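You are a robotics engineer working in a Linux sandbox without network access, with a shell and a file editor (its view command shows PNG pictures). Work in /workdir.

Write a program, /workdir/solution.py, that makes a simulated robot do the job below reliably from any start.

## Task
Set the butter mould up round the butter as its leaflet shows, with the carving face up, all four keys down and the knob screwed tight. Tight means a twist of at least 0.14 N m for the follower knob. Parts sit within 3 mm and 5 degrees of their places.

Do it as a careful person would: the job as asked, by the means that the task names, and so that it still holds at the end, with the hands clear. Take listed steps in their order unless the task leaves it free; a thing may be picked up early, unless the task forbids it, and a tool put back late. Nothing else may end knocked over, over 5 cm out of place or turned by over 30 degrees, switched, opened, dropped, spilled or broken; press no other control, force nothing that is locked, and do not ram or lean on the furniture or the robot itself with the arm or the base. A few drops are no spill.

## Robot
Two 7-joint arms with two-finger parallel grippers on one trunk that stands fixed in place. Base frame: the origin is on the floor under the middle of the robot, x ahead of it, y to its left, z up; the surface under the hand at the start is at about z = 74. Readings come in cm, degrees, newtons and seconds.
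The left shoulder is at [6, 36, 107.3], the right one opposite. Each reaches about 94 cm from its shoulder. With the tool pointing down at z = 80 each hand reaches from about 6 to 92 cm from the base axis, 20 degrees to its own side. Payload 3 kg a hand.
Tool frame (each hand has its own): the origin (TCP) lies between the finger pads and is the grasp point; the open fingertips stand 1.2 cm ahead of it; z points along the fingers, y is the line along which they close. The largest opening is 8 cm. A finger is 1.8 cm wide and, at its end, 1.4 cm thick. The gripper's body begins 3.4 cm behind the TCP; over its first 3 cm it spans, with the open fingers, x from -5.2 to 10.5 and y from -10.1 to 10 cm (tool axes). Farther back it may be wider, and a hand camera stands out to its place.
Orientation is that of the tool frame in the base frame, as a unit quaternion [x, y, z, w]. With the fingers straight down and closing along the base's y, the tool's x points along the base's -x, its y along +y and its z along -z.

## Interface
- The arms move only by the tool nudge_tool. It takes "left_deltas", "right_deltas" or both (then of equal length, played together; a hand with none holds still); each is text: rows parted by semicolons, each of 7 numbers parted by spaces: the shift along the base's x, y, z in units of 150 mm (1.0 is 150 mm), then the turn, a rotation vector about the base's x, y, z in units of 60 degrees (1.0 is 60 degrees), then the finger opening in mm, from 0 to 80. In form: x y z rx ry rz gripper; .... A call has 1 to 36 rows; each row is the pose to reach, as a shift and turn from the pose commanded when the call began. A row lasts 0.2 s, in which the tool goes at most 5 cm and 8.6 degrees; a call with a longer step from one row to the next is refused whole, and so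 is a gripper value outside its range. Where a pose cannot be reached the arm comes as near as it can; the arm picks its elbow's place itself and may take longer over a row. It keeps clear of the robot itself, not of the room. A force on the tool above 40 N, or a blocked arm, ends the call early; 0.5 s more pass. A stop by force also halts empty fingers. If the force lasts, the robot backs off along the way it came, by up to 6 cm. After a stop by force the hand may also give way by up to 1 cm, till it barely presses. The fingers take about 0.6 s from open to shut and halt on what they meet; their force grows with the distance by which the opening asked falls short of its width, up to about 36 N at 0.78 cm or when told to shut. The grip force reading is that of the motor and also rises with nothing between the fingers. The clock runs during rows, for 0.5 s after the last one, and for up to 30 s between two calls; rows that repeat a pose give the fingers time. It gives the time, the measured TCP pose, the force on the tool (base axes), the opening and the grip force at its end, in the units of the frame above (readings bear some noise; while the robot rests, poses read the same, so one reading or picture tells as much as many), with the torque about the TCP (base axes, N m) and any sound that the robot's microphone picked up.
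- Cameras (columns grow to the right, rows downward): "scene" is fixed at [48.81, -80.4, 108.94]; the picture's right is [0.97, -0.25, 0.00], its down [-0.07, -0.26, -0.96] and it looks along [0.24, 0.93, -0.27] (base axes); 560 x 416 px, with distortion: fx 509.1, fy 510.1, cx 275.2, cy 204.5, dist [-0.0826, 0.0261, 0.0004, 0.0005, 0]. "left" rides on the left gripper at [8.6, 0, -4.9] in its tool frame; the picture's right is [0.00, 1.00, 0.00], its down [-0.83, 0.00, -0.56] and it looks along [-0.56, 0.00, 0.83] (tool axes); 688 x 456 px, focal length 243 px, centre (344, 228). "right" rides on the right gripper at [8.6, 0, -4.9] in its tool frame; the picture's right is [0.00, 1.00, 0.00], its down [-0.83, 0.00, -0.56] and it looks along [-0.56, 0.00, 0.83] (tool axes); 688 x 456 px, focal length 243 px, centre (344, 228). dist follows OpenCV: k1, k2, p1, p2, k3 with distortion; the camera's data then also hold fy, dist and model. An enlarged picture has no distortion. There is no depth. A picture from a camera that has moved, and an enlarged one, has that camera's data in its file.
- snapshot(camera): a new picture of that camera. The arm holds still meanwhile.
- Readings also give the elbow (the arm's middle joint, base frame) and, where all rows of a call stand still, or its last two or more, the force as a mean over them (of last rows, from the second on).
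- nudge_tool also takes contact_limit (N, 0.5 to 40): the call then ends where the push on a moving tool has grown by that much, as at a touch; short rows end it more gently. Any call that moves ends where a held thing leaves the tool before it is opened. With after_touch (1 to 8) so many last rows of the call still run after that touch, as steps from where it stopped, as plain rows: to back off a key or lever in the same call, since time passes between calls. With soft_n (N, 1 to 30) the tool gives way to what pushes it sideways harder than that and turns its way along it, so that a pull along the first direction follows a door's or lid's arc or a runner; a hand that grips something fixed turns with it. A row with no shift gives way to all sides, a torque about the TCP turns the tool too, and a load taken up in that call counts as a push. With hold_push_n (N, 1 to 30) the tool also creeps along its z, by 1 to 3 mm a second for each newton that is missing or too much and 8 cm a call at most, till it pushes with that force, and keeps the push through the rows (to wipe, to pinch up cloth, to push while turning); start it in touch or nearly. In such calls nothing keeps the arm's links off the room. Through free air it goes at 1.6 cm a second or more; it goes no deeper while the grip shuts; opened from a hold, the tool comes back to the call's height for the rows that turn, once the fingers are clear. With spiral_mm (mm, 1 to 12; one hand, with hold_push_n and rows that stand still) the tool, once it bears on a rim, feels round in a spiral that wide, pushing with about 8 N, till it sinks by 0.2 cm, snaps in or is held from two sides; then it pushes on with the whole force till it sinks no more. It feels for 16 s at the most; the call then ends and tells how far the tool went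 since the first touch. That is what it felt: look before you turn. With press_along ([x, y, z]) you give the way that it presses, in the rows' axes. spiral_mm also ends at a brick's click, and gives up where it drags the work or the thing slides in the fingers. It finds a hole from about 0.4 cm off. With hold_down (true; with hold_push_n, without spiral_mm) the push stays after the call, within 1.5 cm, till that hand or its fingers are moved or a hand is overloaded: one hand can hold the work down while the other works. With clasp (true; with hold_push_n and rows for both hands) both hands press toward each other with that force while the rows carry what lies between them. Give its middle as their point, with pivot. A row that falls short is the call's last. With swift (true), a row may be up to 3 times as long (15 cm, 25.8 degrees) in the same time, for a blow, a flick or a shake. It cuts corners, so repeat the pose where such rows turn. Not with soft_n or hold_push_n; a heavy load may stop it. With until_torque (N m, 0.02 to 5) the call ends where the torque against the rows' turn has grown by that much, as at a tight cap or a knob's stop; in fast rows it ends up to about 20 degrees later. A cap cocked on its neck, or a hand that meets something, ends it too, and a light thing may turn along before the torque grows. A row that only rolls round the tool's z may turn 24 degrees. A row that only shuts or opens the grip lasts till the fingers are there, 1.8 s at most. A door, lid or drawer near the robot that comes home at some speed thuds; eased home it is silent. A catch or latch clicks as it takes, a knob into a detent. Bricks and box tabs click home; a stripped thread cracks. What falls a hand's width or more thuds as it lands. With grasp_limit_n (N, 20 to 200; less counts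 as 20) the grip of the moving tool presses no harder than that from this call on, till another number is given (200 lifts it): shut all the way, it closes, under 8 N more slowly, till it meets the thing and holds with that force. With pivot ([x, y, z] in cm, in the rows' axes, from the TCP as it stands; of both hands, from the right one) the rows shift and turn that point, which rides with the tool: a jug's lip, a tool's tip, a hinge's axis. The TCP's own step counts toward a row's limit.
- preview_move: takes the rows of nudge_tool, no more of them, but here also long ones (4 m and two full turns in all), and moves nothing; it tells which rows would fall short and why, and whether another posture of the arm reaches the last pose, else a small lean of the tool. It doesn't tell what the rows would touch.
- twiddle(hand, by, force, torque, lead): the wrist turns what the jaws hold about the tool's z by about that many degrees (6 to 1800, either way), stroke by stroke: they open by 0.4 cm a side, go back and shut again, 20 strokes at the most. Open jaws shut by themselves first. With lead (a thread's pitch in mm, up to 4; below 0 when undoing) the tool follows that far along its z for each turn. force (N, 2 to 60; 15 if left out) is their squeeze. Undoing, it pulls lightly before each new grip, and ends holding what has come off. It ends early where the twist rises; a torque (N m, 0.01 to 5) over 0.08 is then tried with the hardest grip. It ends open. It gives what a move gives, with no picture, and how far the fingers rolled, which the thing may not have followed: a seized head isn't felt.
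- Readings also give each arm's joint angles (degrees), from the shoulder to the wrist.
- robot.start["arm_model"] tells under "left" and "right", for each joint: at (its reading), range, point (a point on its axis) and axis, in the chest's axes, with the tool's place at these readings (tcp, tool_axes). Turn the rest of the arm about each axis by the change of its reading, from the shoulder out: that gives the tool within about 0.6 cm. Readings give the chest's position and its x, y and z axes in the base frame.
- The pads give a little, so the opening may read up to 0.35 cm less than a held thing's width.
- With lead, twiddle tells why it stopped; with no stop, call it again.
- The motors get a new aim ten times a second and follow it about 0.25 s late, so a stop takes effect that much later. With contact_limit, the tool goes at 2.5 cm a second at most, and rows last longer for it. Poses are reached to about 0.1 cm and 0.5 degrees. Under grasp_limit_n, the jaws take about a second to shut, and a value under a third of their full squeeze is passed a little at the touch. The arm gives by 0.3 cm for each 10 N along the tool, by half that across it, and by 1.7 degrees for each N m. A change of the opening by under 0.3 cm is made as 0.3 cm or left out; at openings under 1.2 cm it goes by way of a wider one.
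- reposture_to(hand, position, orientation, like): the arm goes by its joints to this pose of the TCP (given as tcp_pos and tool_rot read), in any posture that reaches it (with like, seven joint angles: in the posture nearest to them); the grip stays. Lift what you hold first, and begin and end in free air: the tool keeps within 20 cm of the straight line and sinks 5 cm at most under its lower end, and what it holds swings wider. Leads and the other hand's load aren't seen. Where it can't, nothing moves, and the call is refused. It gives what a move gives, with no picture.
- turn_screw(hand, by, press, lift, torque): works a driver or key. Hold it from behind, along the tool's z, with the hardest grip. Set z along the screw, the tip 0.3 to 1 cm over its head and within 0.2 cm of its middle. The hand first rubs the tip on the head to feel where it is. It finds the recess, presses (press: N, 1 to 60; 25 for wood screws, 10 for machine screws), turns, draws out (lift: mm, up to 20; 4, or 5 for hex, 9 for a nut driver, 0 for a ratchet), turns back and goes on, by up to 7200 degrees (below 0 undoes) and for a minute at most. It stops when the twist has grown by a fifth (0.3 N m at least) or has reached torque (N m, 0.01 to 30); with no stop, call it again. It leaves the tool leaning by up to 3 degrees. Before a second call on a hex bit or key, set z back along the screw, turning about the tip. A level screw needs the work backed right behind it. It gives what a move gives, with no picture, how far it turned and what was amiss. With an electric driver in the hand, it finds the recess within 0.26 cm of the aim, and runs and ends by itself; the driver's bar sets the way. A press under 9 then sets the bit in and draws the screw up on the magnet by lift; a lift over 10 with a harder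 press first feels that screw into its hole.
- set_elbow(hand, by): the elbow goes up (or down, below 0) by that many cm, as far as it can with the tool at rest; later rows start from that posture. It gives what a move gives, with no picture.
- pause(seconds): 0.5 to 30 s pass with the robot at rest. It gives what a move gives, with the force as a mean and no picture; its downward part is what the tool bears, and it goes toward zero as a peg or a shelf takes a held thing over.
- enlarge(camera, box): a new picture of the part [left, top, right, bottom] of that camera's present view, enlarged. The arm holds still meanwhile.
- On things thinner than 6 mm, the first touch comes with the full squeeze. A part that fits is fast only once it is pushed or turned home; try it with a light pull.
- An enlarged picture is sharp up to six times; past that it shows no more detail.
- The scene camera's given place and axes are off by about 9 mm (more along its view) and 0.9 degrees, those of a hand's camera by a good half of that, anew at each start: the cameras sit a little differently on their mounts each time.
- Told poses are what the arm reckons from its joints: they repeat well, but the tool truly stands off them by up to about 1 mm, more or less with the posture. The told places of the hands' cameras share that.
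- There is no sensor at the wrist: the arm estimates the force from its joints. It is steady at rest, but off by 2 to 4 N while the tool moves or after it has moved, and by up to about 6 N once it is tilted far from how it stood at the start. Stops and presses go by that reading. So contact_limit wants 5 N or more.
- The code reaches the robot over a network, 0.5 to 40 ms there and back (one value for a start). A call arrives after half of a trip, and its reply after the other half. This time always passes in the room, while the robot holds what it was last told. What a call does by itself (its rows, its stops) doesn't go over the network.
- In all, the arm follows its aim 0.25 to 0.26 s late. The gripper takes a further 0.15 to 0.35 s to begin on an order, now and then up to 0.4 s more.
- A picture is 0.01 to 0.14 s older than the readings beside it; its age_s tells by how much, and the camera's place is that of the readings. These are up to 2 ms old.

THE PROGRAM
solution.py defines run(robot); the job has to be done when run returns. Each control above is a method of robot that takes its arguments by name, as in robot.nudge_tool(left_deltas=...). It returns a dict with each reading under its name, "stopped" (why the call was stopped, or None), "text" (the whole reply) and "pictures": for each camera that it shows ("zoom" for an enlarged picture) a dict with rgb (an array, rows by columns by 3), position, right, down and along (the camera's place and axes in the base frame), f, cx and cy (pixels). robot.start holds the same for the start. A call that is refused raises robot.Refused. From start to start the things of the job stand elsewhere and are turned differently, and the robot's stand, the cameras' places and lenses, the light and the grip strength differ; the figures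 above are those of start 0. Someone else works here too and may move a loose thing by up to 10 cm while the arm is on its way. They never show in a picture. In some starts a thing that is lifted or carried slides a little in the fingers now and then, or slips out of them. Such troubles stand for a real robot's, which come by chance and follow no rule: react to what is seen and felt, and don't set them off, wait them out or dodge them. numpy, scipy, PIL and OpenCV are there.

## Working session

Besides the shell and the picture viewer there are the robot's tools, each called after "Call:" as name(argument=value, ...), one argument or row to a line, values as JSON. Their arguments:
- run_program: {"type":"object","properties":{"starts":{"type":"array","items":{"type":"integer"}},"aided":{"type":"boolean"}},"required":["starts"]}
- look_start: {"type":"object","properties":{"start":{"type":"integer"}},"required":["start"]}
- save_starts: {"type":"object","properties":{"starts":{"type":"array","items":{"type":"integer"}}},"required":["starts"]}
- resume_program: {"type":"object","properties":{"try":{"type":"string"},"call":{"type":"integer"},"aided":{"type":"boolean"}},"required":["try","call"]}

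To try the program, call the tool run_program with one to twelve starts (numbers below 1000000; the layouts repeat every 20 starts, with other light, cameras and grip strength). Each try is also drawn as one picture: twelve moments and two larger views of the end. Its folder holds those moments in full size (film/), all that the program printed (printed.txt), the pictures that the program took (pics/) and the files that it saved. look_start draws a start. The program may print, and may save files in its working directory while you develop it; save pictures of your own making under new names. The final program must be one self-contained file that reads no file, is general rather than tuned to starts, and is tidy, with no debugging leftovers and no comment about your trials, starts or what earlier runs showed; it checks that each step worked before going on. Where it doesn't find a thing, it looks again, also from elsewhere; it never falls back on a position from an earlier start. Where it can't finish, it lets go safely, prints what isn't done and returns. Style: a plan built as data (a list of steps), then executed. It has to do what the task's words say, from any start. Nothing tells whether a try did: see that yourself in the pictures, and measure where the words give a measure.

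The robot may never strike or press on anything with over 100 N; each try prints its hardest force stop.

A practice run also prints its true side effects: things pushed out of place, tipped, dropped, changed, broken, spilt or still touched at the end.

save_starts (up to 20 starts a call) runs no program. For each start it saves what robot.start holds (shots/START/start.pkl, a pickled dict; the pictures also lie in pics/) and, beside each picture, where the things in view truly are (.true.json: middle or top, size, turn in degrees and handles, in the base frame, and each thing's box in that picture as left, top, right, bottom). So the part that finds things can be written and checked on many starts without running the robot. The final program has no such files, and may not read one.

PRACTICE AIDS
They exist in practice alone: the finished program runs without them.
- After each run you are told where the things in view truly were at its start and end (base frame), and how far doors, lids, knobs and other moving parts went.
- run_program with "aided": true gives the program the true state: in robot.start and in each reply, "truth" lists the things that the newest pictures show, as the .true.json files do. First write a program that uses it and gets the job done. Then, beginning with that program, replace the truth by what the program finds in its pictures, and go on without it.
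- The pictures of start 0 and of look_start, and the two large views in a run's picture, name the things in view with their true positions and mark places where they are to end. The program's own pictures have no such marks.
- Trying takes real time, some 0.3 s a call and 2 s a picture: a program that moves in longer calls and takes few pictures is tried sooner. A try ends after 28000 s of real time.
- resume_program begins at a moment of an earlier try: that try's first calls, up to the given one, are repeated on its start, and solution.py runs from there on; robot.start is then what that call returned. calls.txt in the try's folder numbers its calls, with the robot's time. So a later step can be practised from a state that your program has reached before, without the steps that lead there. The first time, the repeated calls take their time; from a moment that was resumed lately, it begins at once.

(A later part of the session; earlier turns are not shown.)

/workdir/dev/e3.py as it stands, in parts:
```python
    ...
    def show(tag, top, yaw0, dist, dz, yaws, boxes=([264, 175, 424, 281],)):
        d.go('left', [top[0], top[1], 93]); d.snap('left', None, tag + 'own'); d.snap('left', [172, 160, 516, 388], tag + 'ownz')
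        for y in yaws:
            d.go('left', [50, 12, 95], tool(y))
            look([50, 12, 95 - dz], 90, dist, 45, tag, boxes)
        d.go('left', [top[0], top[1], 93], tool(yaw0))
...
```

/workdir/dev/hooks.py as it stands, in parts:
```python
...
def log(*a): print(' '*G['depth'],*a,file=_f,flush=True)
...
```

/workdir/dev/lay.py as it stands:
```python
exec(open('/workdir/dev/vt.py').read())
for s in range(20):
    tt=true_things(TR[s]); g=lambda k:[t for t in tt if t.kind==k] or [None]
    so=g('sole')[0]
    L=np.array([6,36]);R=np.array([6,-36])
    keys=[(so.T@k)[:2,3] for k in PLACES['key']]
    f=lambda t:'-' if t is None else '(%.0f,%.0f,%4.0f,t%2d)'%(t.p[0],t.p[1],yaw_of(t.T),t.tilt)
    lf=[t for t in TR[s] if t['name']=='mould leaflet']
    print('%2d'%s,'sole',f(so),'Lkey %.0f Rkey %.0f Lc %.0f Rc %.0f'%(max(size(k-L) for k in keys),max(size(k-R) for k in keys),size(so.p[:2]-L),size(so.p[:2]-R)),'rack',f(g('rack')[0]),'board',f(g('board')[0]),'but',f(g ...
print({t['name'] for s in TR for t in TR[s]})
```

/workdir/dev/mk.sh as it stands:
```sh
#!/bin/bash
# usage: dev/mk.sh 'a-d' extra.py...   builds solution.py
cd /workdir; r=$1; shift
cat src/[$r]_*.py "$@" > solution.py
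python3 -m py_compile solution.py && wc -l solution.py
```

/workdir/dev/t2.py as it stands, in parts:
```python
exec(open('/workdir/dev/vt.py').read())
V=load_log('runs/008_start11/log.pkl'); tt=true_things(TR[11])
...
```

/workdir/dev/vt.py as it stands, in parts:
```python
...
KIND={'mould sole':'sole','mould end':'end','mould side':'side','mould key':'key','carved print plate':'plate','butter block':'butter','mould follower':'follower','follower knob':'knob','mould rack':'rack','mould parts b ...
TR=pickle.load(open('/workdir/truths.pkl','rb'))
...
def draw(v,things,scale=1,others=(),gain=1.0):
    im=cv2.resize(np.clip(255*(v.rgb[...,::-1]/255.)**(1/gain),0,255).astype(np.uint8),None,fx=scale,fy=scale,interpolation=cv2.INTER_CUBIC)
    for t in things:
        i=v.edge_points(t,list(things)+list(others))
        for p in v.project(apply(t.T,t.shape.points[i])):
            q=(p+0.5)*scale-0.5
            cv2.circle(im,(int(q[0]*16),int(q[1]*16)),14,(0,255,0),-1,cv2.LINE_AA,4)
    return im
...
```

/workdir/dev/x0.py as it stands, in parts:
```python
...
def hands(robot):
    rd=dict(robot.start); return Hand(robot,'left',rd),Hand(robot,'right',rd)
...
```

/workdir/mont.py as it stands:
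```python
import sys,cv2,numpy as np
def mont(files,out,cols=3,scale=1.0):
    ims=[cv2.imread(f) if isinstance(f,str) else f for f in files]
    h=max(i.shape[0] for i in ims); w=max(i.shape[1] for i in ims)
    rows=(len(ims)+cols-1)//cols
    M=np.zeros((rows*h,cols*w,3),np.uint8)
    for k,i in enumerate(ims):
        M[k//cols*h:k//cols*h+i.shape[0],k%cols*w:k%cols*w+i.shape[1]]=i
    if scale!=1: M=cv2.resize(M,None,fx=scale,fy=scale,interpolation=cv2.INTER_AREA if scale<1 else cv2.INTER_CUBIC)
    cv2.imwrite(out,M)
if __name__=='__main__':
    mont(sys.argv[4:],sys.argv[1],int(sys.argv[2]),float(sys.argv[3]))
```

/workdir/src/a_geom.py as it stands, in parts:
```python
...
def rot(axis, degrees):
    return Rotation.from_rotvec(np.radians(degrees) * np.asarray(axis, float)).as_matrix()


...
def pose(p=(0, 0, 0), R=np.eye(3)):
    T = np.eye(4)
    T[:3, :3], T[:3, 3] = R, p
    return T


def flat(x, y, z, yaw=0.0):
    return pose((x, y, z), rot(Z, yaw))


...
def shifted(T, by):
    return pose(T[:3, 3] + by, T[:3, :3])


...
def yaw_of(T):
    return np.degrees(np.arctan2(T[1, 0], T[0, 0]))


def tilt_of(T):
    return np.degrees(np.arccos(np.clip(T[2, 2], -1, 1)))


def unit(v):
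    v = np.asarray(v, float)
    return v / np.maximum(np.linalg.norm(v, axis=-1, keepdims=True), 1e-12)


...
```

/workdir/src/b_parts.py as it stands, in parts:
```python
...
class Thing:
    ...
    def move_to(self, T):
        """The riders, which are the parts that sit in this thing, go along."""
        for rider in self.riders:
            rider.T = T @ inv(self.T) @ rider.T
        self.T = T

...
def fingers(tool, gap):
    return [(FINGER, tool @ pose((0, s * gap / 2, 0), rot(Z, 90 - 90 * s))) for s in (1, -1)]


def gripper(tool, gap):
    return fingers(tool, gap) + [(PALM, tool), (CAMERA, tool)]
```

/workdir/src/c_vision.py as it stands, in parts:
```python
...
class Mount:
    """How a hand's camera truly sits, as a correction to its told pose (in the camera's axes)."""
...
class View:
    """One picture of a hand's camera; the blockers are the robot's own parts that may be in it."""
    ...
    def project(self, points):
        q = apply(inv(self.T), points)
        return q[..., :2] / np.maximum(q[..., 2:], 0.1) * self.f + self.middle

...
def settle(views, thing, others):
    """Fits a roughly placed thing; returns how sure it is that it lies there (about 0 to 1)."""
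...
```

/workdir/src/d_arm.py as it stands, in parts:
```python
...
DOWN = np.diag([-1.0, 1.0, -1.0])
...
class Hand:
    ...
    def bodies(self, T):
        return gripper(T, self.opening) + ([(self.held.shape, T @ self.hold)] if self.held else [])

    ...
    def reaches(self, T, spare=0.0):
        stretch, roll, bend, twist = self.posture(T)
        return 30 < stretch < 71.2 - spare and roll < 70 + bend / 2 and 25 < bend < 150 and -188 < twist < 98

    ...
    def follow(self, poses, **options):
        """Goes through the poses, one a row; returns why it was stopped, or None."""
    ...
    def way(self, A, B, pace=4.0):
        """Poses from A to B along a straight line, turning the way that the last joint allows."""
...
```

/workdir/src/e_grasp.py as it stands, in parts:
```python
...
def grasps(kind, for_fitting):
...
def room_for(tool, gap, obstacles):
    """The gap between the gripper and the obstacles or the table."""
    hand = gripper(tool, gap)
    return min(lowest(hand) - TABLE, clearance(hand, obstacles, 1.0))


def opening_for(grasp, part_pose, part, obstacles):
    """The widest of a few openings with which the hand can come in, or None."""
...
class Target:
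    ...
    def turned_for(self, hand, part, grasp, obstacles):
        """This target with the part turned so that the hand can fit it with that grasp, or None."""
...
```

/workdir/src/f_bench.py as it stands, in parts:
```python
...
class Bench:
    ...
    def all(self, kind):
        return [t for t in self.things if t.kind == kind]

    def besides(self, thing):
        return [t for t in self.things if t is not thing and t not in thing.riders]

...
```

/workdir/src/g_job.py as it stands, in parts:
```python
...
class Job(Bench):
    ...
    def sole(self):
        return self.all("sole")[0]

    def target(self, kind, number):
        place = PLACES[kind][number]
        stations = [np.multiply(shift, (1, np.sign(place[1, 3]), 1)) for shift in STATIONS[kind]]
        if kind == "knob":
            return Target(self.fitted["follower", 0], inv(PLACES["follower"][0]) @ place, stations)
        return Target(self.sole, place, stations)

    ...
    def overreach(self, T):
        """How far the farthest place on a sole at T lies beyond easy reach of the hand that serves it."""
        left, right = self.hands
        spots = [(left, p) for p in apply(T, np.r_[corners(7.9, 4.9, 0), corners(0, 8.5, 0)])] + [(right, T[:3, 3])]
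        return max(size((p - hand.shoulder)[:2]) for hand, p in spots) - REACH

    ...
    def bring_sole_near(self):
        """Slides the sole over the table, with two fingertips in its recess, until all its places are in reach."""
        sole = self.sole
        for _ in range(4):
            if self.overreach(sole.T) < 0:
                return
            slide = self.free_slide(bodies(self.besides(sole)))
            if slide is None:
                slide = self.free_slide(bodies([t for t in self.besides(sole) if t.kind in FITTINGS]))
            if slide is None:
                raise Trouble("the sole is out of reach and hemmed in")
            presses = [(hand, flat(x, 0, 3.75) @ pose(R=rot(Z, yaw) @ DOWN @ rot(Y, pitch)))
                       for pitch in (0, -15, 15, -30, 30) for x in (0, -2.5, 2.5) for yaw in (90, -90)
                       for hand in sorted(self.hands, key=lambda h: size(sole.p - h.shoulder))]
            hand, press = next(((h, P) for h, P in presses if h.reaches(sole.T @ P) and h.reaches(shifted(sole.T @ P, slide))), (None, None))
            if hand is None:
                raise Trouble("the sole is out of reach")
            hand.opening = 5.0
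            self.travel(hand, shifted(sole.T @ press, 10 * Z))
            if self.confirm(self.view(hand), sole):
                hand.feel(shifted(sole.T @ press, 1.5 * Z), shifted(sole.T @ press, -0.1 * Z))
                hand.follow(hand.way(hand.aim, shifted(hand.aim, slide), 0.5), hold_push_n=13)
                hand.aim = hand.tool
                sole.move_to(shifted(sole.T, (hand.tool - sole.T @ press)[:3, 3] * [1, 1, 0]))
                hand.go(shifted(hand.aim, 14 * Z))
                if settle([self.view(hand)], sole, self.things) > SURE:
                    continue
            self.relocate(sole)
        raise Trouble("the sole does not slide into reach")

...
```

View /workdir/start0/pics/000_scene.png

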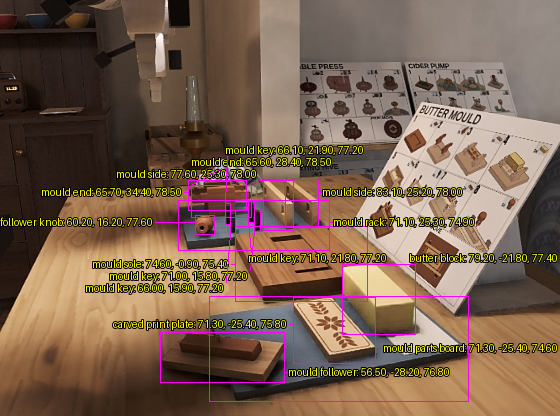

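```bash
cd /workdir && export OMP_NUM_THREADS=1 OPENBLAS_NUM_THREADS=1 && python3 dev/lay.py
```

```text
 0 sole (75,-1, -90,t 0) Lkey 86 Rkey 85 Lc 78 Rc 77 rack (71,25, -91,t 0) board (71,-25, -89,t 0) but (79,-22, -93,t 0) 75 pl (71,-25, -89,t 0) fo (56,-28, -39,t10) kn (60,16,  74,t95) None
 1 sole (66,-6,  96,t 0) Lkey 82 Rkey 74 Lc 73 Rc 67 rack (71,23, -87,t 0) board (71,-31, -90,t 0) but (88,-30, -90,t14) 83 pl (71,-31, -90,t 0) fo (57,-35, 110,t 0) kn (51,17, 152,t95) None
 2 sole (74,-0,-100,t 0) Lkey 84 Rkey 86 Lc 77 Rc 77 rack (72,28, -92,t 0) board (71,-28, -88,t 0) but (88,-25,  91,t16) 83 pl (69,-36, -27,t 0) fo (52,-30, -11,t 6) kn (60,19, -74,t95) None
 3 sole (64,-6, 147,t 0) Lkey 80 Rkey 74 Lc 72 Rc 65 rack (68,24, -93,t 0) board (66,-32, -91,t 0) but (78,-40, -90,t 0) 72 pl (66,-32, -91,t 0) fo (48,-35, 168,t 6) kn (45,16, 127,t75) None
 4 sole (69,-0, -86,t 0) Lkey 81 Rkey 80 Lc 73 Rc 72 rack (67,29, -99,t 0) board (66,-26, -88,t 0) but (78,-30,  77,t 0) 72 pl (68,-22,  93,t 0) fo (54,-31,-122,t 0) kn (50,34,-153,t77) None
 5 sole (72,-8, -88,t 0) Lkey 88 Rkey 79 Lc 79 Rc 72 rack (71,22, -90,t 0) board (73,-36, -81,t 0) but (83,-35, -81,t 0) 77 pl (73,-36, -81,t 0) fo (54,-31,  34,t 6) kn (52,17,-127,t75) None
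 6 sole (70,5, -85,t 0) Lkey 80 Rkey 84 Lc 71 Rc 76 rack (66,33, -87,t 0) board (66,-21, -93,t 0) but (83,-27,  88,t14) 77 pl (66,-21, -93,t 0) fo (48,-19, -60,t 8) kn (47,31, -29,t77) None
 7 sole (79,-6, -13,t 0) Lkey 93 Rkey 89 Lc 84 Rc 79 rack (76,22, -89,t 0) board (76,-31, -89,t 0) but (87,-34, 119,t 0) 81 pl (75,-34, -83,t 0) fo (59,-30,  41,t 7) kn (63,17,  86,t95) None
 8 sole (68,-2, -87,t 0) Lkey 81 Rkey 79 Lc 72 Rc 71 rack (66,26, -92,t 0) board (67,-28, -85,t 0) but (79,-29,  94,t 0) 73 pl (68,-36,  80,t 0) fo (52,-30,-115,t12) kn (46,25,-160,t76) None
 9 sole (77,-3, -91,t 0) Lkey 89 Rkey 86 Lc 81 Rc 78 rack - board (76,-27, -92,t 0) but (88,-20,  -8,t 0) 83 pl (77,-34,-102,t 0) fo (59,-25,  54,t 8) kn (65,25, -79,t95) None
10 sole (77,10, -99,t 0) Lkey 82 Rkey 93 Lc 75 Rc 84 rack (73,39, -97,t 0) board (72,-17, -88,t 0) but (86,-18,-179,t 0) 82 pl (68,-22,  98,t 0) fo (54,-14, -60,t 8) kn (60,32,-148,t95) None
11 sole (75,-16,  -2,t 0) Lkey 95 Rkey 81 Lc 86 Rc 72 rack (77,16, -99,t 0) board - but (88,-36,  45,t 0) 83 pl (76,-36, -90,t 0) fo (58,-41,  55,t 7) kn (58,10, 152,t77) None
12 sole (73,0,   8,t 0) Lkey 85 Rkey 85 Lc 76 Rc 76 rack - board (76,-26, -90,t 0) but (88,-33, -74,t 0) 82 pl (76,-32, 113,t 0) fo (59,-23,-103,t11) kn (54,23, -40,t75) None
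13 sole (63,7,  -3,t 0) Lkey 73 Rkey 81 Lc 64 Rc 72 rack (66,34, -86,t 0) board (66,-21, -90,t 0) but (81,-23, 160,t 9) 77 pl (67,-26,  92,t 0) fo (53,-18, -41,t 0) kn (45,22,-156,t75) None
14 sole (77,-4, -88,t 0) Lkey 90 Rkey 85 Lc 82 Rc 78 rack (77,30, -89,t 0) board (78,-30, -84,t 0) but (90,-32, -41,t 0) 84 pl (78,-30, -84,t 0) fo (65,-26, -10,t 0) kn (59,21,-134,t180) None
15 sole (72,-2,  -4,t 0) Lkey 86 Rkey 83 Lc 76 Rc 74 rack (67,26, -93,t 0) board (66,-27, -93,t 0) but (82,-37,  37,t18) 76 pl (66,-27, -93,t 0) fo (51,-26,-115,t12) kn (47,26,  79,t75) None
16 sole (72,-6, -82,t 0) Lkey 87 Rkey 80 Lc 79 Rc 73 rack (72,22, -92,t 0) board (71,-31, -90,t 0) but (84,-40, -92,t10) 78 pl (69,-28,  82,t 0) fo (55,-34,  71,t12) kn (61,16, -92,t 0) [101.2, -9.2]
17 sole (68,-10, -95,t 0) Lkey 85 Rkey 75 Lc 77 Rc 67 rack (67,19, -92,t 0) board (66,-36, -90,t 0) but (66,-30,-156,t 0) 61 pl (64,-46, 118,t 8) fo (51,-33,-113,t13) kn (54,16, -89,t95) None
18 sole (68,0,-169,t 0) Lkey 80 Rkey 81 Lc 71 Rc 72 rack (67,27, -91,t 0) board (67,-25, -91,t 0) but (76,-33,  97,t 0) 70 pl (67,-25, -91,t 0) fo (48,-24,-166,t 6) kn (55,24,-173,t95) None
19 sole (66,1, 176,t 0) Lkey 79 Rkey 80 Lc 69 Rc 71 rack (68,27, -93,t 0) board (68,-25, -92,t 0) but (77,-21,  87,t 0) 72 pl (69,-28,  80,t 0) fo (55,-20, -94,t 0) kn (48,23, 131,t75) [95.8, 0.5]
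{'follower knob', 'mould rack', 'carved print plate', 'striped shirt', 'mould sole', 'mould end', 'mould side', 'mould leaflet', 'butter block', 'mould follower', 'mould key', 'mould parts board'}
```

```bash
cd /workdir && python3 - <<'E'
s=open('src/g_job.py').read()
s=s.replace('''            if self.overreach(sole.T) < 0:
                return''','''            if self.overreach(sole.T) < 0.5:
                return''')
s=s.replace('''            presses = [(hand, flat(x, 0, 3.75) @ pose(R=rot(Z, yaw) @ DOWN @ rot(Y, pitch)))
                       for pitch in (0, -15, 15, -30, 30) for x in (0, -2.5, 2.5) for yaw in (90, -90)
''','''            way = slide @ sole.T[:3, :3]
            by_wall = way / max(abs(way[0]) / 4.3, abs(way[1]) / 1.9)
            presses = [(hand, pose(by_wall + 3.75 * Z, rot(Z, yaw) @ DOWN @ rot(Y, pitch)))
                       for pitch in (0, -15, 15, -30, 30) for yaw in (90, -90)
''')
s=s.replace('''                hand.follow(hand.way(hand.aim, shifted(hand.aim, slide), 0.5), hold_push_n=13)
                hand.aim = hand.tool
                sole.move_to(shifted(sole.T, (hand.tool - sole.T @ press)[:3, 3] * [1, 1, 0]))
''','''                hand.follow(hand.way(hand.aim, shifted(hand.aim, slide + 0.6 * unit(slide)), 0.5), hold_push_n=13)
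                hand.aim = hand.tool
                sole.move_to(shifted(sole.T, (hand.tool - sole.T @ press)[:3, 3] * [1, 1, 0] - 0.5 * unit(slide)))
''')
open('src/g_job.py','w').write(s)
E
cat >> dev/vt.py <<'E'

def load_run(run,which=None):
    """views of a dev run: v.before / v.after are lists of Things"""
    path=glob.glob('/workdir/runs/%s*/log.pkl'%run)[0]; out={}
    with open(path,'rb') as f:
        while True:
            try: l=pickle.load(f)
            except EOFError: break
            if which is not None and l['tag'] not in which: continue
            T=l['told']; m=Mount(); m.error=l['mount']
            pic=dict(right=T[:3,0],down=T[:3,1],along=T[:3,2],position=T[:3,3],f=l['f'],cx=l['middle'][0]+0.5,cy=l['middle'][1]+0.5,rgb=cv2.imdecode(l['rgb'],1))
            v=View(pic,m,fingers(l['tool'],l['gap'])+gripper(l['otool'],l['ogap'])); v.log=l; v.n=l['tag']
            v.before=[Thing(k,T) for k,T in l['before']]; v.after=[Thing(k,T) for k,T in l['after']]; out[l['tag']]=v
    return out
E
cat > dev/show.py <<'E'
# usage: show.py RUN n[b|r][:x0,y0,x1,y1] ...  -> v/show.png  (b: before, r: raw)
exec(open('/workdir/dev/vt.py').read())
import re
specs=[re.match(r'(\d+)([br]?)(?::(.*))?',a).groups() for a in sys.argv[2:]]
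vs=load_run(sys.argv[1],[int(s[0]) for s in specs]); ims=[]
for n,m,box_ in specs:
    v=vs[int(n)]; th=[] if m=='r' else v.before if m=='b' else v.after
    sc=1
    if box_: b=[int(x) for x in box_.split(',')]; sc=min(688/(b[2]-b[0]),456/(b[3]-b[1]))
    im=draw(v,th,sc)
    if box_: im=im[int(b[1]*sc):int(b[3]*sc),int(b[0]*sc):int(b[2]*sc)]
    c=np.zeros((456,688,3),np.uint8); im=im[:456,:688]; c[:im.shape[0],:im.shape[1]]=im
    cv2.putText(c,n+m,(5,20),0,0.7,(0,255,255),2); ims.append(c)
while len(ims)%2 and len(ims)>1: ims.append(0*ims[0])
cv2.imwrite('/workdir/v/show.png',np.vstack([np.hstack(ims[i:i+2]) for i in range(0,len(ims),2)]))
E
dev/mk.sh a-h dev/hooks.py
```

```text
1493 solution.py
```

Call:
run_program(
  starts=[0],
  aided=true,
)

```text
start 0: the program ran to its end; ended at 159 s after 72 calls; force stops 0; side effects: none; picture: runs/011_start0/film.png
truly, at the start (base frame, cm): mould sole middle [74.6, -0.9, 75.4], turned -90.0 degrees; mould end middle [65.7, 34.4, 78.5], turned -91.0 degrees; mould side middle [77.6, 25.3, 78.0], turned -91.0 degrees; mould end middle [65.6, 28.4, 78.5], turned -91.0 degrees; mould side middle [83.1, 25.2, 78.0], turned -91.0 degrees; mould key middle [71.1, 21.8, 77.2], turned -91.0 degrees; mould key middle [71.0, 15.8, 77.2], turned -91.0 degrees; mould key middle [66.1, 21.9, 77.2], turned -91.0 degrees; mould key middle [66.0, 15.9, 77.2], turned -91.0 degrees; carved print plate middle [71.3, -25.4, 75.8], turned -89.0 degrees; butter block middle [79.2, -21.8, 77.4], turned -93.0 degrees; mould follower middle [56.5, -28.2, 76.8], turned -39.0 degrees; follower knob middle [60.2, 16.2, 77.6], turned 74.0 degrees; mould rack middle [71.1, 25.3, 74.9], turned -91.0 degrees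; mould parts board middle [71.3, -25.4, 74.6], turned -89.0 degrees
truly, at the end (base frame, cm): mould sole middle [63.1, -1.6, 75.4], turned -90.0 degrees; mould end middle [63.1, 6.3, 79.5], turned 90.0 degrees; mould side middle [77.6, 25.3, 78.0], turned -91.0 degrees; mould end middle [63.1, -9.5, 79.5], turned 90.0 degrees; mould side middle [83.1, 25.2, 78.0], turned -91.0 degrees; mould key middle [71.1, 21.8, 77.2], turned -91.0 degrees; mould key middle [71.0, 15.8, 77.2], turned -91.0 degrees; mould key middle [66.1, 21.9, 77.2], turned -91.0 degrees; mould key middle [66.0, 15.9, 77.2], turned -91.0 degrees; carved print plate middle [71.3, -25.4, 75.8], turned -89.0 degrees; butter block middle [79.2, -21.8, 77.4], turned -93.0 degrees; mould follower middle [56.5, -28.2, 76.8], turned -39.0 degrees; follower knob middle [60.4, 16.2, 77.6], turned 12.0 degrees; mould rack middle [71.1, 25.3, 74.9], turned -91.0 degrees; mould parts board middle [71.3, -25.4, 74.6], turned -89.0 degrees; mould leaflet middle [100.8, -4.3, 87.3], turned -93.0 degrees
EXC Trouble('the plate lies where no hand can take it')
```

```bash
cd /workdir && tail -n +12 runs/011_start0/log.txt | cut -c1-220 | grep -v '^    ' | head -60;  tail -n +12 runs/011_start0/log.txt | cut -c1-200 | grep 'off\[\|\*'
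```

```text
 > bring_sole_near call 19 t 61.8
  free_slide [-10.96  -0.96   0.  ] 
  confirm v8 True sole@[74.48 -0.83 75.43]/90/t0 step[-0.03  0.06  0.   -0.08 -0.05 -0.02] sol 229/250 true[ 0.12 -0.07 -0.03] 
 > fit_part end 0 call 26 t 81.0
  choose_pick end@[65.53 28.46 78.53]/-91/t0 [left,G(p[0.  0.  6.5] z[ 0.  0. -1.] y[1. 0. 0.] w1.8 r0 o4.2)] J[  51.48    0.42   32.71 -172.94] 
  confirm v10 True end@[65.63 28.52 78.58]/-91/t0 step[ 0.11  0.05  0.06 -0.21 -0.03  0.01] rac 39/41 end 146/171 end 157/200 key 47/57 key 42/58 key 26/36 key 46/58 true[-0.03 -0.12 -0.08] 
  confirm v11 True end@[65.6  28.56 78.54]/-91/t0 step[-0.03  0.03 -0.03 -0.   -0.04 -0.05] rac 29/30 end 127/148 end 122/158 key 44/62 key 42/60 key 21/38 key 44/59 true[ 0.   -0.16 -0.04] 
  grip left 0.00 gap 1.76 N 35.6 
  measure_hold v12 tcp[0.09 0.02 6.49] lean[-0.01 -0.   -1.  ] end 107/122 true[-0.01 -0.09 -0.07] 
  measure_hold v13 tcp[-0.04 -0.05  6.45] lean[-0. -0. -1.] end 103/122 true[ 0.05 -0.12 -0.05] 
  confirm v13 True sole@[63.04 -1.48 75.47]/90/t0 step[0.04 0.09 0.07 0.08 0.06 0.02] sol 181/212 true[ 0.06 -0.12 -0.07] 
  measure   off[-0.02  0.07  3.99  0.11  0.41 -0.24] F[ 0.3  0.3 -2.5] 
  measure_hold v14 tcp[-0.04 -0.04  6.43] lean[-0.   -0.01 -1.  ] end 106/122 true[ 0.03 -0.1  -0.1 ] 
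  confirm v14 True sole@[63.06 -1.46 75.48]/90/t0 step[ 0.02  0.02  0.01  0.   -0.03 -0.01] sol 163/192 true[ 0.04 -0.14 -0.08] 
  measure   off[ 0.08 -0.04  1.44  0.09 -0.23 -0.16] F[ 0.1  0.2 -1.9] 
  > push_home left . call 44 t 116.2
   measure_hold v15 tcp[-0.06 -0.05  6.45] lean[-0.   -0.01 -1.  ] end 107/122 true[ 0.06 -0.11 -0.07] 
   confirm v15 True sole@[63.07 -1.46 75.46]/90/t0 step[ 0.01 -0.   -0.01 -0.02  0.02 -0.  ] sol 157/181 true[ 0.03 -0.14 -0.06] 
   measure   off[-0.    0.02  0.01  0.4  -0.24 -0.12] F[-3.9  0.9  2. ] 
  grip left 2.70 gap 2.77 N 0.0 
  confirm v16 True sole@[63.06 -1.46 75.44]/90/t0 step[-0.02  0.01 -0.02  0.01  0.02 -0.01] sol 141/165 true[ 0.04 -0.14 -0.04] 
  misfit [v16] 0.53 [-0.02  0.    0.07 -0.18  0.28 -0.05] end 134/159 true[ 0.09 -0.15 -0.1 ] 
 > fit_part end 1 call 50 t 122.9
  choose_pick end@[65.66 34.56 78.54]/-91/t0 [left,G(p[0.  0.  6.5] z[ 0.  0. -1.] y[1. 0. 0.] w1.8 r0 o4.2)] J[  51.11    0.03   32.23 -179.16] 
  confirm v17 True end@[65.68 34.55 78.57]/-90/t0 step[ 0.04 -0.    0.03 -0.02 -0.02  0.11] rac 45/47 end 143/171 key 35/55 key 22/36 true[ 0.02 -0.15 -0.07] 
  confirm v18 True end@[65.65 34.52 78.54]/-91/t0 step[-0.04 -0.04 -0.02 -0.01 -0.05 -0.11] rac 45/47 end 125/148 key 1/1 key 46/62 key 23/38 true[ 0.05 -0.12 -0.04] 
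  grip left 0.00 gap 1.76 N 35.5 
  measure_hold v19 tcp[0.09 0.07 6.47] lean[-0.01 -0.   -1.  ] end 110/122 true[-0.05 -0.08 -0.03] 
  measure_hold v20 tcp[-0.06  0.01  6.45] lean[-0. -0. -1.] end 104/122 true[ 0.04 -0.12 -0.12] 
  confirm v20 True sole@[63.07 -1.45 75.44]/90/t0 step[ 0.01  0.01 -0.01 -0.16  0.03 -0.01] sol 148/170 end 94/105 true[ 0.03 -0.15 -0.04] 
  measure   off[ 0.14 -0.03  4.09 -0.01  0.26  0.07] F[-0.4  0.3 -1. ] 
  measure_hold v21 tcp[-0.07  0.    6.46] lean[-0.01 -0.   -1.  ] end 108/122 true[ 0.04 -0.05 -0.06] 
  confirm v21 True sole@[63.03 -1.46 75.42]/90/t0 step[-0.04 -0.01 -0.01  0.01  0.01  0.  ] sol 139/160 end 61/72 true[ 0.07 -0.14 -0.02] 
  measure   off[-0.01 -0.07  1.45  0.07  0.22  0.05] F[ 0.2  0.  -0.8] 
  > push_home left . call 66 t 152.3
   measure_hold v22 tcp[-0.06  0.02  6.46] lean[-0.01 -0.01 -1.  ] end 106/122 true[-0.   -0.13 -0.07] 
   confirm v22 True sole@[63.06 -1.47 75.43]/90/t0 step[ 0.03 -0.01  0.01  0.03 -0.    0.01] sol 132/155 end 48/57 true[ 0.04 -0.13 -0.03] 
   measure   off[0.   0.03 0.04 0.35 0.01 0.11] F[-1.2  0.9  3.2] 
  grip left 2.70 gap 2.77 N 0.1 
  confirm v23 True sole@[63.08 -1.46 75.43]/90/t0 step[ 0.02  0.01 -0.   -0.   -0.01 -0.03] sol 127/140 end 42/51 true[ 0.02 -0.14 -0.03] 
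  misfit [v23] 0.52 [ 0.   -0.02  0.07 -0.04  0.07  0.16] end 139/159 true[-0.04 -0.13 -0.09] 
 > fit_part plate 0 call 72 t 159.0
  !! choose_pick the plate lies where no hand can take it
 Traceback (most recent call last):
  File "solution.py", line 1490, in run
  File "solution.py", line 1408, in run
  File "solution.py", line 1434, in g
  File "solution.py", line 1369, in fit_part
  File "solution.py", line 1251, in pick
  File "solution.py", line 1223, in come_over
  File "solution.py", line 1434, in g
  File "solution.py", line 1218, in choose_pick
<run_path>.Trouble: the plate lies where no hand can take it

 end, calls 72 cpu 57
  measure   off[-0.02  0.07  3.99  0.11  0.41 -0.24] F[ 0.3  0.3 -2.5] 
  measure   off[ 0.08 -0.04  1.44  0.09 -0.23 -0.16] F[ 0.1  0.2 -1.9] 
   measure   off[-0.    0.02  0.01  0.4  -0.24 -0.12] F[-3.9  0.9  2. ] 
  measure   off[ 0.14 -0.03  4.09 -0.01  0.26  0.07] F[-0.4  0.3 -1. ] 
  measure   off[-0.01 -0.07  1.45  0.07  0.22  0.05] F[ 0.2  0.  -0.8] 
   measure   off[0.   0.03 0.04 0.35 0.01 0.11] F[-1.2  0.9  3.2] 
    getattr(job, action)(*details)
    try: r=f(self,*a,**k)
    try: r=f(self,*a,**k)
```

```bash
cd /workdir && cat >> dev/vt.py <<'E'

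class Fake:
    def __init__(s,n=0): s.start=pickle.load(open(f'/workdir/shots/{n}/start.pkl','rb'))
def job_from(things,n=0):
    j=Job(Fake(n)); j.things=things; return j
E
cat > dev/q.py <<'E'
exec(open('/workdir/dev/vt.py').read())
vs=load_run('011'); v=vs[max(vs)]; j=job_from(v.after)
for t in j.things: print(t.kind,t.centre,round(yaw_of(t.T)),round(tilt_of(t.T),1))
p=j.all('plate')[0]; ob=bodies(j.besides(p)); tg=j.target('plate',0)
for g in list(grasps('plate',True))[:21]:
    tool=g.tool(p.T)
    print(g.T[:3,3],g.T[:3,2],j.hands[1].reaches(tool),opening_for(g,p.T,p,ob),[round(room_for(tool,o,ob+[(p.shape,p.T)]),2) for o in(8,7.3,6.6)],tg.turned_for(j.hands[1],p,g,ob) is not None,[round(room_for(tg.pose(s)@g.T,6.4,ob),2) for s in [(0,0,0)]+tg.stations])
E
export OMP_NUM_THREADS=1 OPENBLAS_NUM_THREADS=1; python3 dev/q.py
```

```text
rack [71.066 25.458 74.951] -91 0.1
end [63.044 -9.355 79.536] 90 0.1
end [63.134  6.445 79.526] 90 0.1
side [77.56  25.392 78.064] -91 0.1
side [83.059 25.335 78.075] -91 0.1
key [65.964 16.011 77.243] -91 0.1
key [66.026 22.011 77.242] -91 0.1
key [70.964 15.959 77.253] -91 0.1
key [71.026 21.959 77.252] -91 0.1
sole [63.084 -1.457 75.431] 90 0.1
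board [ 70.635 -25.402  74.54 ] 91 0.1
leaflet [98.379 -4.115 87.227] -93 0.0
plate [ 71.218 -25.378  76.221] 91 10.5
butter [ 79.179 -21.724  77.394] 88 1.3
follower [ 56.296 -28.142  77.856] 141 12.3
knob [60.1   16.401 77.627] 164 91.4
[0.  0.  0.7] [ 0.5    0.    -0.866] True None [np.float64(-1.37), np.float64(-1.37), np.float64(-1.37)] False [np.float64(-0.49), 1.0, 1.0, np.float64(-0.09)]
[-0.25   0.     1.133] [ 0.5    0.    -0.866] True None [np.float64(-1.22), np.float64(-1.22), np.float64(-1.22)] False [np.float64(-0.49), 1.0, 1.0, np.float64(0.24)]
[-0.475  0.     1.523] [ 0.5    0.    -0.866] True None [np.float64(-0.93), np.float64(-0.93), np.float64(-0.93)] False [np.float64(-0.12), 1.0, 1.0, np.float64(0.5)]
[0.  0.  0.7] [ 0.342  0.    -0.94 ] True None [np.float64(-0.79), np.float64(-0.79), np.float64(-0.79)] False [np.float64(-0.83), 1.0, 1.0, np.float64(-0.5)]
[-0.171  0.     1.17 ] [ 0.342  0.    -0.94 ] True None [np.float64(-0.79), np.float64(-0.79), np.float64(-0.79)] False [np.float64(-0.5), 1.0, 1.0, np.float64(-0.16)]
[-0.325  0.     1.593] [ 0.342  0.    -0.94 ] True None [np.float64(-0.59), np.float64(-0.59), np.float64(-0.59)] False [np.float64(-0.2), 1.0, 1.0, np.float64(0.14)]
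[0.  0.  0.7] [ 0.174  0.    -0.985] False None [np.float64(-0.61), np.float64(-0.6), np.float64(-0.6)] False [np.float64(-1.07), 1.0, 1.0, np.float64(-0.54)]
[-0.087  0.     1.192] [ 0.174  0.    -0.985] False None [np.float64(-0.53), np.float64(-0.46), np.float64(-0.43)] False [np.float64(-0.74), 1.0, 1.0, np.float64(-0.14)]
[-0.165  0.     1.636] [ 0.174  0.    -0.985] False None [np.float64(-0.36), np.float64(-0.03), np.float64(-0.03)] False [np.float64(-0.4), 1.0, 1.0, np.float64(0.23)]
[0.  0.  0.7] [ 0.  0. -1.] False None [np.float64(-0.58), np.float64(-0.57), np.float64(-0.59)] False [np.float64(-0.69), 1.0, 1.0, np.float64(0.04)]
[0.  0.  1.2] [ 0.  0. -1.] False None [np.float64(-0.48), np.float64(-0.42), np.float64(-0.35)] False [np.float64(-0.3), 1.0, 1.0, np.float64(0.44)]
[0.   0.   1.65] [ 0.  0. -1.] False None [np.float64(-0.34), np.float64(0.0), np.float64(0.09)] False [np.float64(0.08), 1.0, 1.0, np.float64(0.59)]
[0.  0.  0.7] [-0.174  0.    -0.985] False None [np.float64(-0.58), np.float64(-0.6), np.float64(-0.6)] False [np.float64(-0.5), 1.0, 1.0, np.float64(0.01)]
[0.087 0.    1.192] [-0.174  0.    -0.985] False None [np.float64(-0.52), np.float64(-0.45), np.float64(-0.39)] False [np.float64(-0.39), 1.0, 1.0, np.float64(0.51)]
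[0.165 0.    1.636] [-0.174  0.    -0.985] True None [np.float64(-0.33), np.float64(-0.02), np.float64(0.05)] False [np.float64(0.05), 1.0, 1.0, np.float64(0.81)]
[0.  0.  0.7] [-0.342  0.    -0.94 ] True None [np.float64(-0.6), np.float64(-0.6), np.float64(-0.6)] False [np.float64(-0.67), 1.0, 1.0, np.float64(-0.37)]
[0.171 0.    1.17 ] [-0.342  0.    -0.94 ] True None [np.float64(-0.59), np.float64(-0.52), np.float64(-0.46)] False [np.float64(-0.67), 1.0, 1.0, np.float64(-0.37)]
[0.325 0.    1.593] [-0.342  0.    -0.94 ] True None [np.float64(-0.32), np.float64(-0.11), np.float64(-0.04)] False [np.float64(-0.67), 1.0, 1.0, np.float64(-0.37)]
[0.  0.  0.7] [-0.5    0.    -0.866] True None [np.float64(-0.75), np.float64(-0.59), np.float64(-0.56)] False [np.float64(-0.9), 1.0, 1.0, np.float64(-0.9)]
[0.25  0.    1.133] [-0.5    0.    -0.866] True None [np.float64(-0.58), np.float64(-0.57), np.float64(-0.5)] False [np.float64(-0.75), 1.0, 1.0, np.float64(-1.11)]
[0.475 0.    1.523] [-0.5    0.    -0.866] True None [np.float64(-0.37), np.float64(-0.18), np.float64(-0.12)] False [np.float64(-0.82), 1.0, 1.0, np.float64(-1.11)]
```

```bash
cd /workdir && cat > dev/q.py <<'E'
exec(open('/workdir/dev/vt.py').read())
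vs=load_run('011'); th=vs[8].before
v=vs[1]; v.mount.error=vs[7].mount.error+0; 
print([ (n,vs[n].log['hand']) for n in range(9)], vs[7].mount.error)
v.mount.error=np.array([ 0.18,-0.02,0.24,-0.27,0.24,0.38])
im=draw(v,th,2)[100:800,300:1300]
cv2.imwrite('v/show.png',im)
E
export OMP_NUM_THREADS=1 OPENBLAS_NUM_THREADS=1; python3 dev/q.py
```

```text
[(0, 'left'), (1, 'right'), (2, 'left'), (3, 'left'), (4, 'left'), (5, 'right'), (6, 'right'), (7, 'right'), (8, 'right')] [0. 0. 0. 0. 0. 0.]
```

View /workdir/v/show.png

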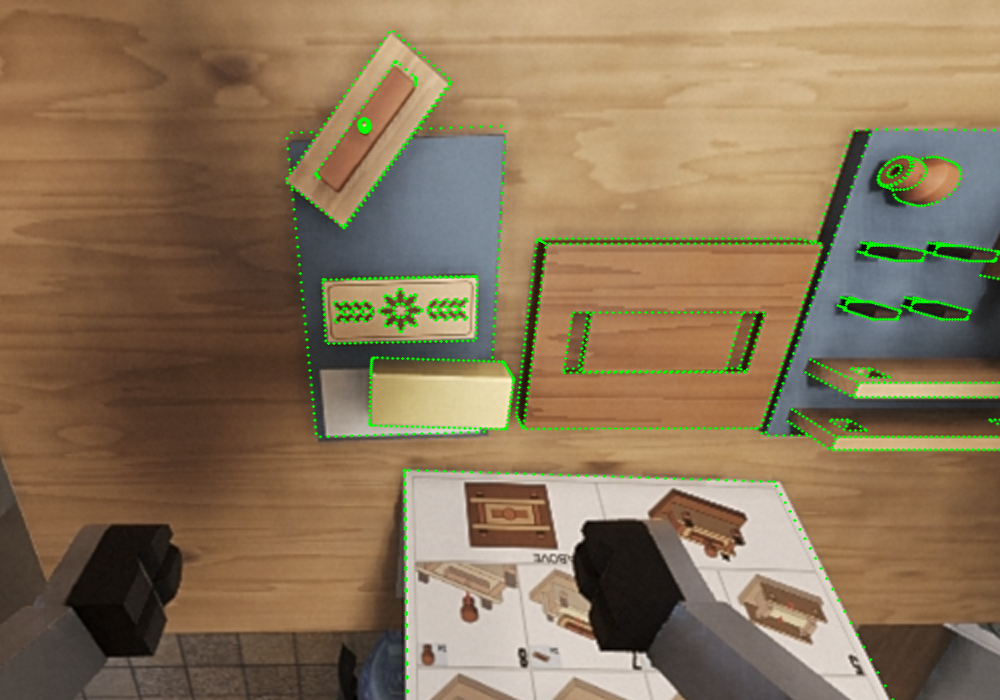

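```bash
cd /workdir && cat > dev/q.py <<'E'
exec(open('/workdir/dev/vt.py').read())
vs=load_run('011'); th=vs[8].before
M={'left':Mount(),'right':Mount()}; M['left'].error=vs[10].mount.error; M['right'].error=vs[8].mount.error
print(M['left'].error,M['right'].error)
views=[vs[n] for n in range(8)]
for v in views: v.mount=M[v.log['hand']]
tt=TR[0]
for t in th:
    if t.kind in('board','plate','butter','follower','knob','leaflet'):
        t0=time.time(); c=t.centre; s=settle(views,t,th); print(t.kind,c,t.centre,round(tilt_of(t.T),1),round(s,2),[ (x['centre'],x['tilt']) for x in tt if KIND.get(x['name'])==t.kind],round(time.time()-t0,1))
print([(x['name'],x['size']) for x in TR[16] if 'board' in x['name'] or 'leaf' in x['name']])
E
export OMP_NUM_THREADS=1 OPENBLAS_NUM_THREADS=1; python3 dev/q.py
```

```text
[-0.165 -0.372  0.473 -0.051 -0.171 -0.219] [ 0.18  -0.031  0.232 -0.268  0.24   0.378]
board [ 70.635 -25.402  74.54 ] [ 70.69  -25.392  74.478] 0.1 0.68 [([71.3, -25.4, 74.6], 0)] 0.4
leaflet [98.379 -4.115 87.227] [98.273 -4.103 87.356] 0.1 0.67 [] 0.5
plate [ 71.218 -25.378  76.221] [ 71.278 -25.298  75.856] 0.3 0.86 [([71.3, -25.4, 75.8], 0)] 0.5
butter [ 79.179 -21.724  77.394] [ 79.203 -21.77   77.373] 0.9 0.91 [([79.2, -21.8, 77.4], 0)] 0.4
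follower [ 56.296 -28.142  77.856] [ 56.272 -28.139  77.864] 11.7 0.4 [([56.5, -28.2, 76.8], 10)] 0.4
knob [60.1   16.401 77.627] [60.063 16.393 77.589] 93.6 0.84 [([60.2, 16.2, 77.6], 95)] 0.4
[('mould parts board', [18.0, 29.0, 1.3]), ('mould leaflet', [42.0, 19.3, 26.5])]
```

```bash
cd /workdir && cat >> dev/q.py <<'E'
fo=[t for t in th if t.kind=='follower'][0]
ims=[]
for n in (1,5,6,7):
    v=views[n]; c=v.project(fo.centre); print(n,c,v.eye)
    im=draw(v,th,3); 
    b=[t for t in th if t.kind=='board'][0]; c=v.project((fo.centre*2+b.centre)/3)
    x,y=(np.clip(c,(115,76),(688-115,456-76))*3).astype(int); ims.append(im[y-228:y+228,x-344:x+344])
cv2.imwrite('v/show.png',np.vstack([np.hstack(ims[:2]),np.hstack(ims[2:])]))
E
export OMP_NUM_THREADS=1 OPENBLAS_NUM_THREADS=1; python3 dev/q.py | tail -4
```

```text
1 [332.51  114.465] [ 58.034 -26.902 119.061]
5 [-259.667 -757.807] [64.395 -5.741 99.737]
6 [ 924.552 -226.1  ] [ 78.296 -13.639  98.705]
7 [487.838 355.615] [ 79.857   0.67  101.615]
```

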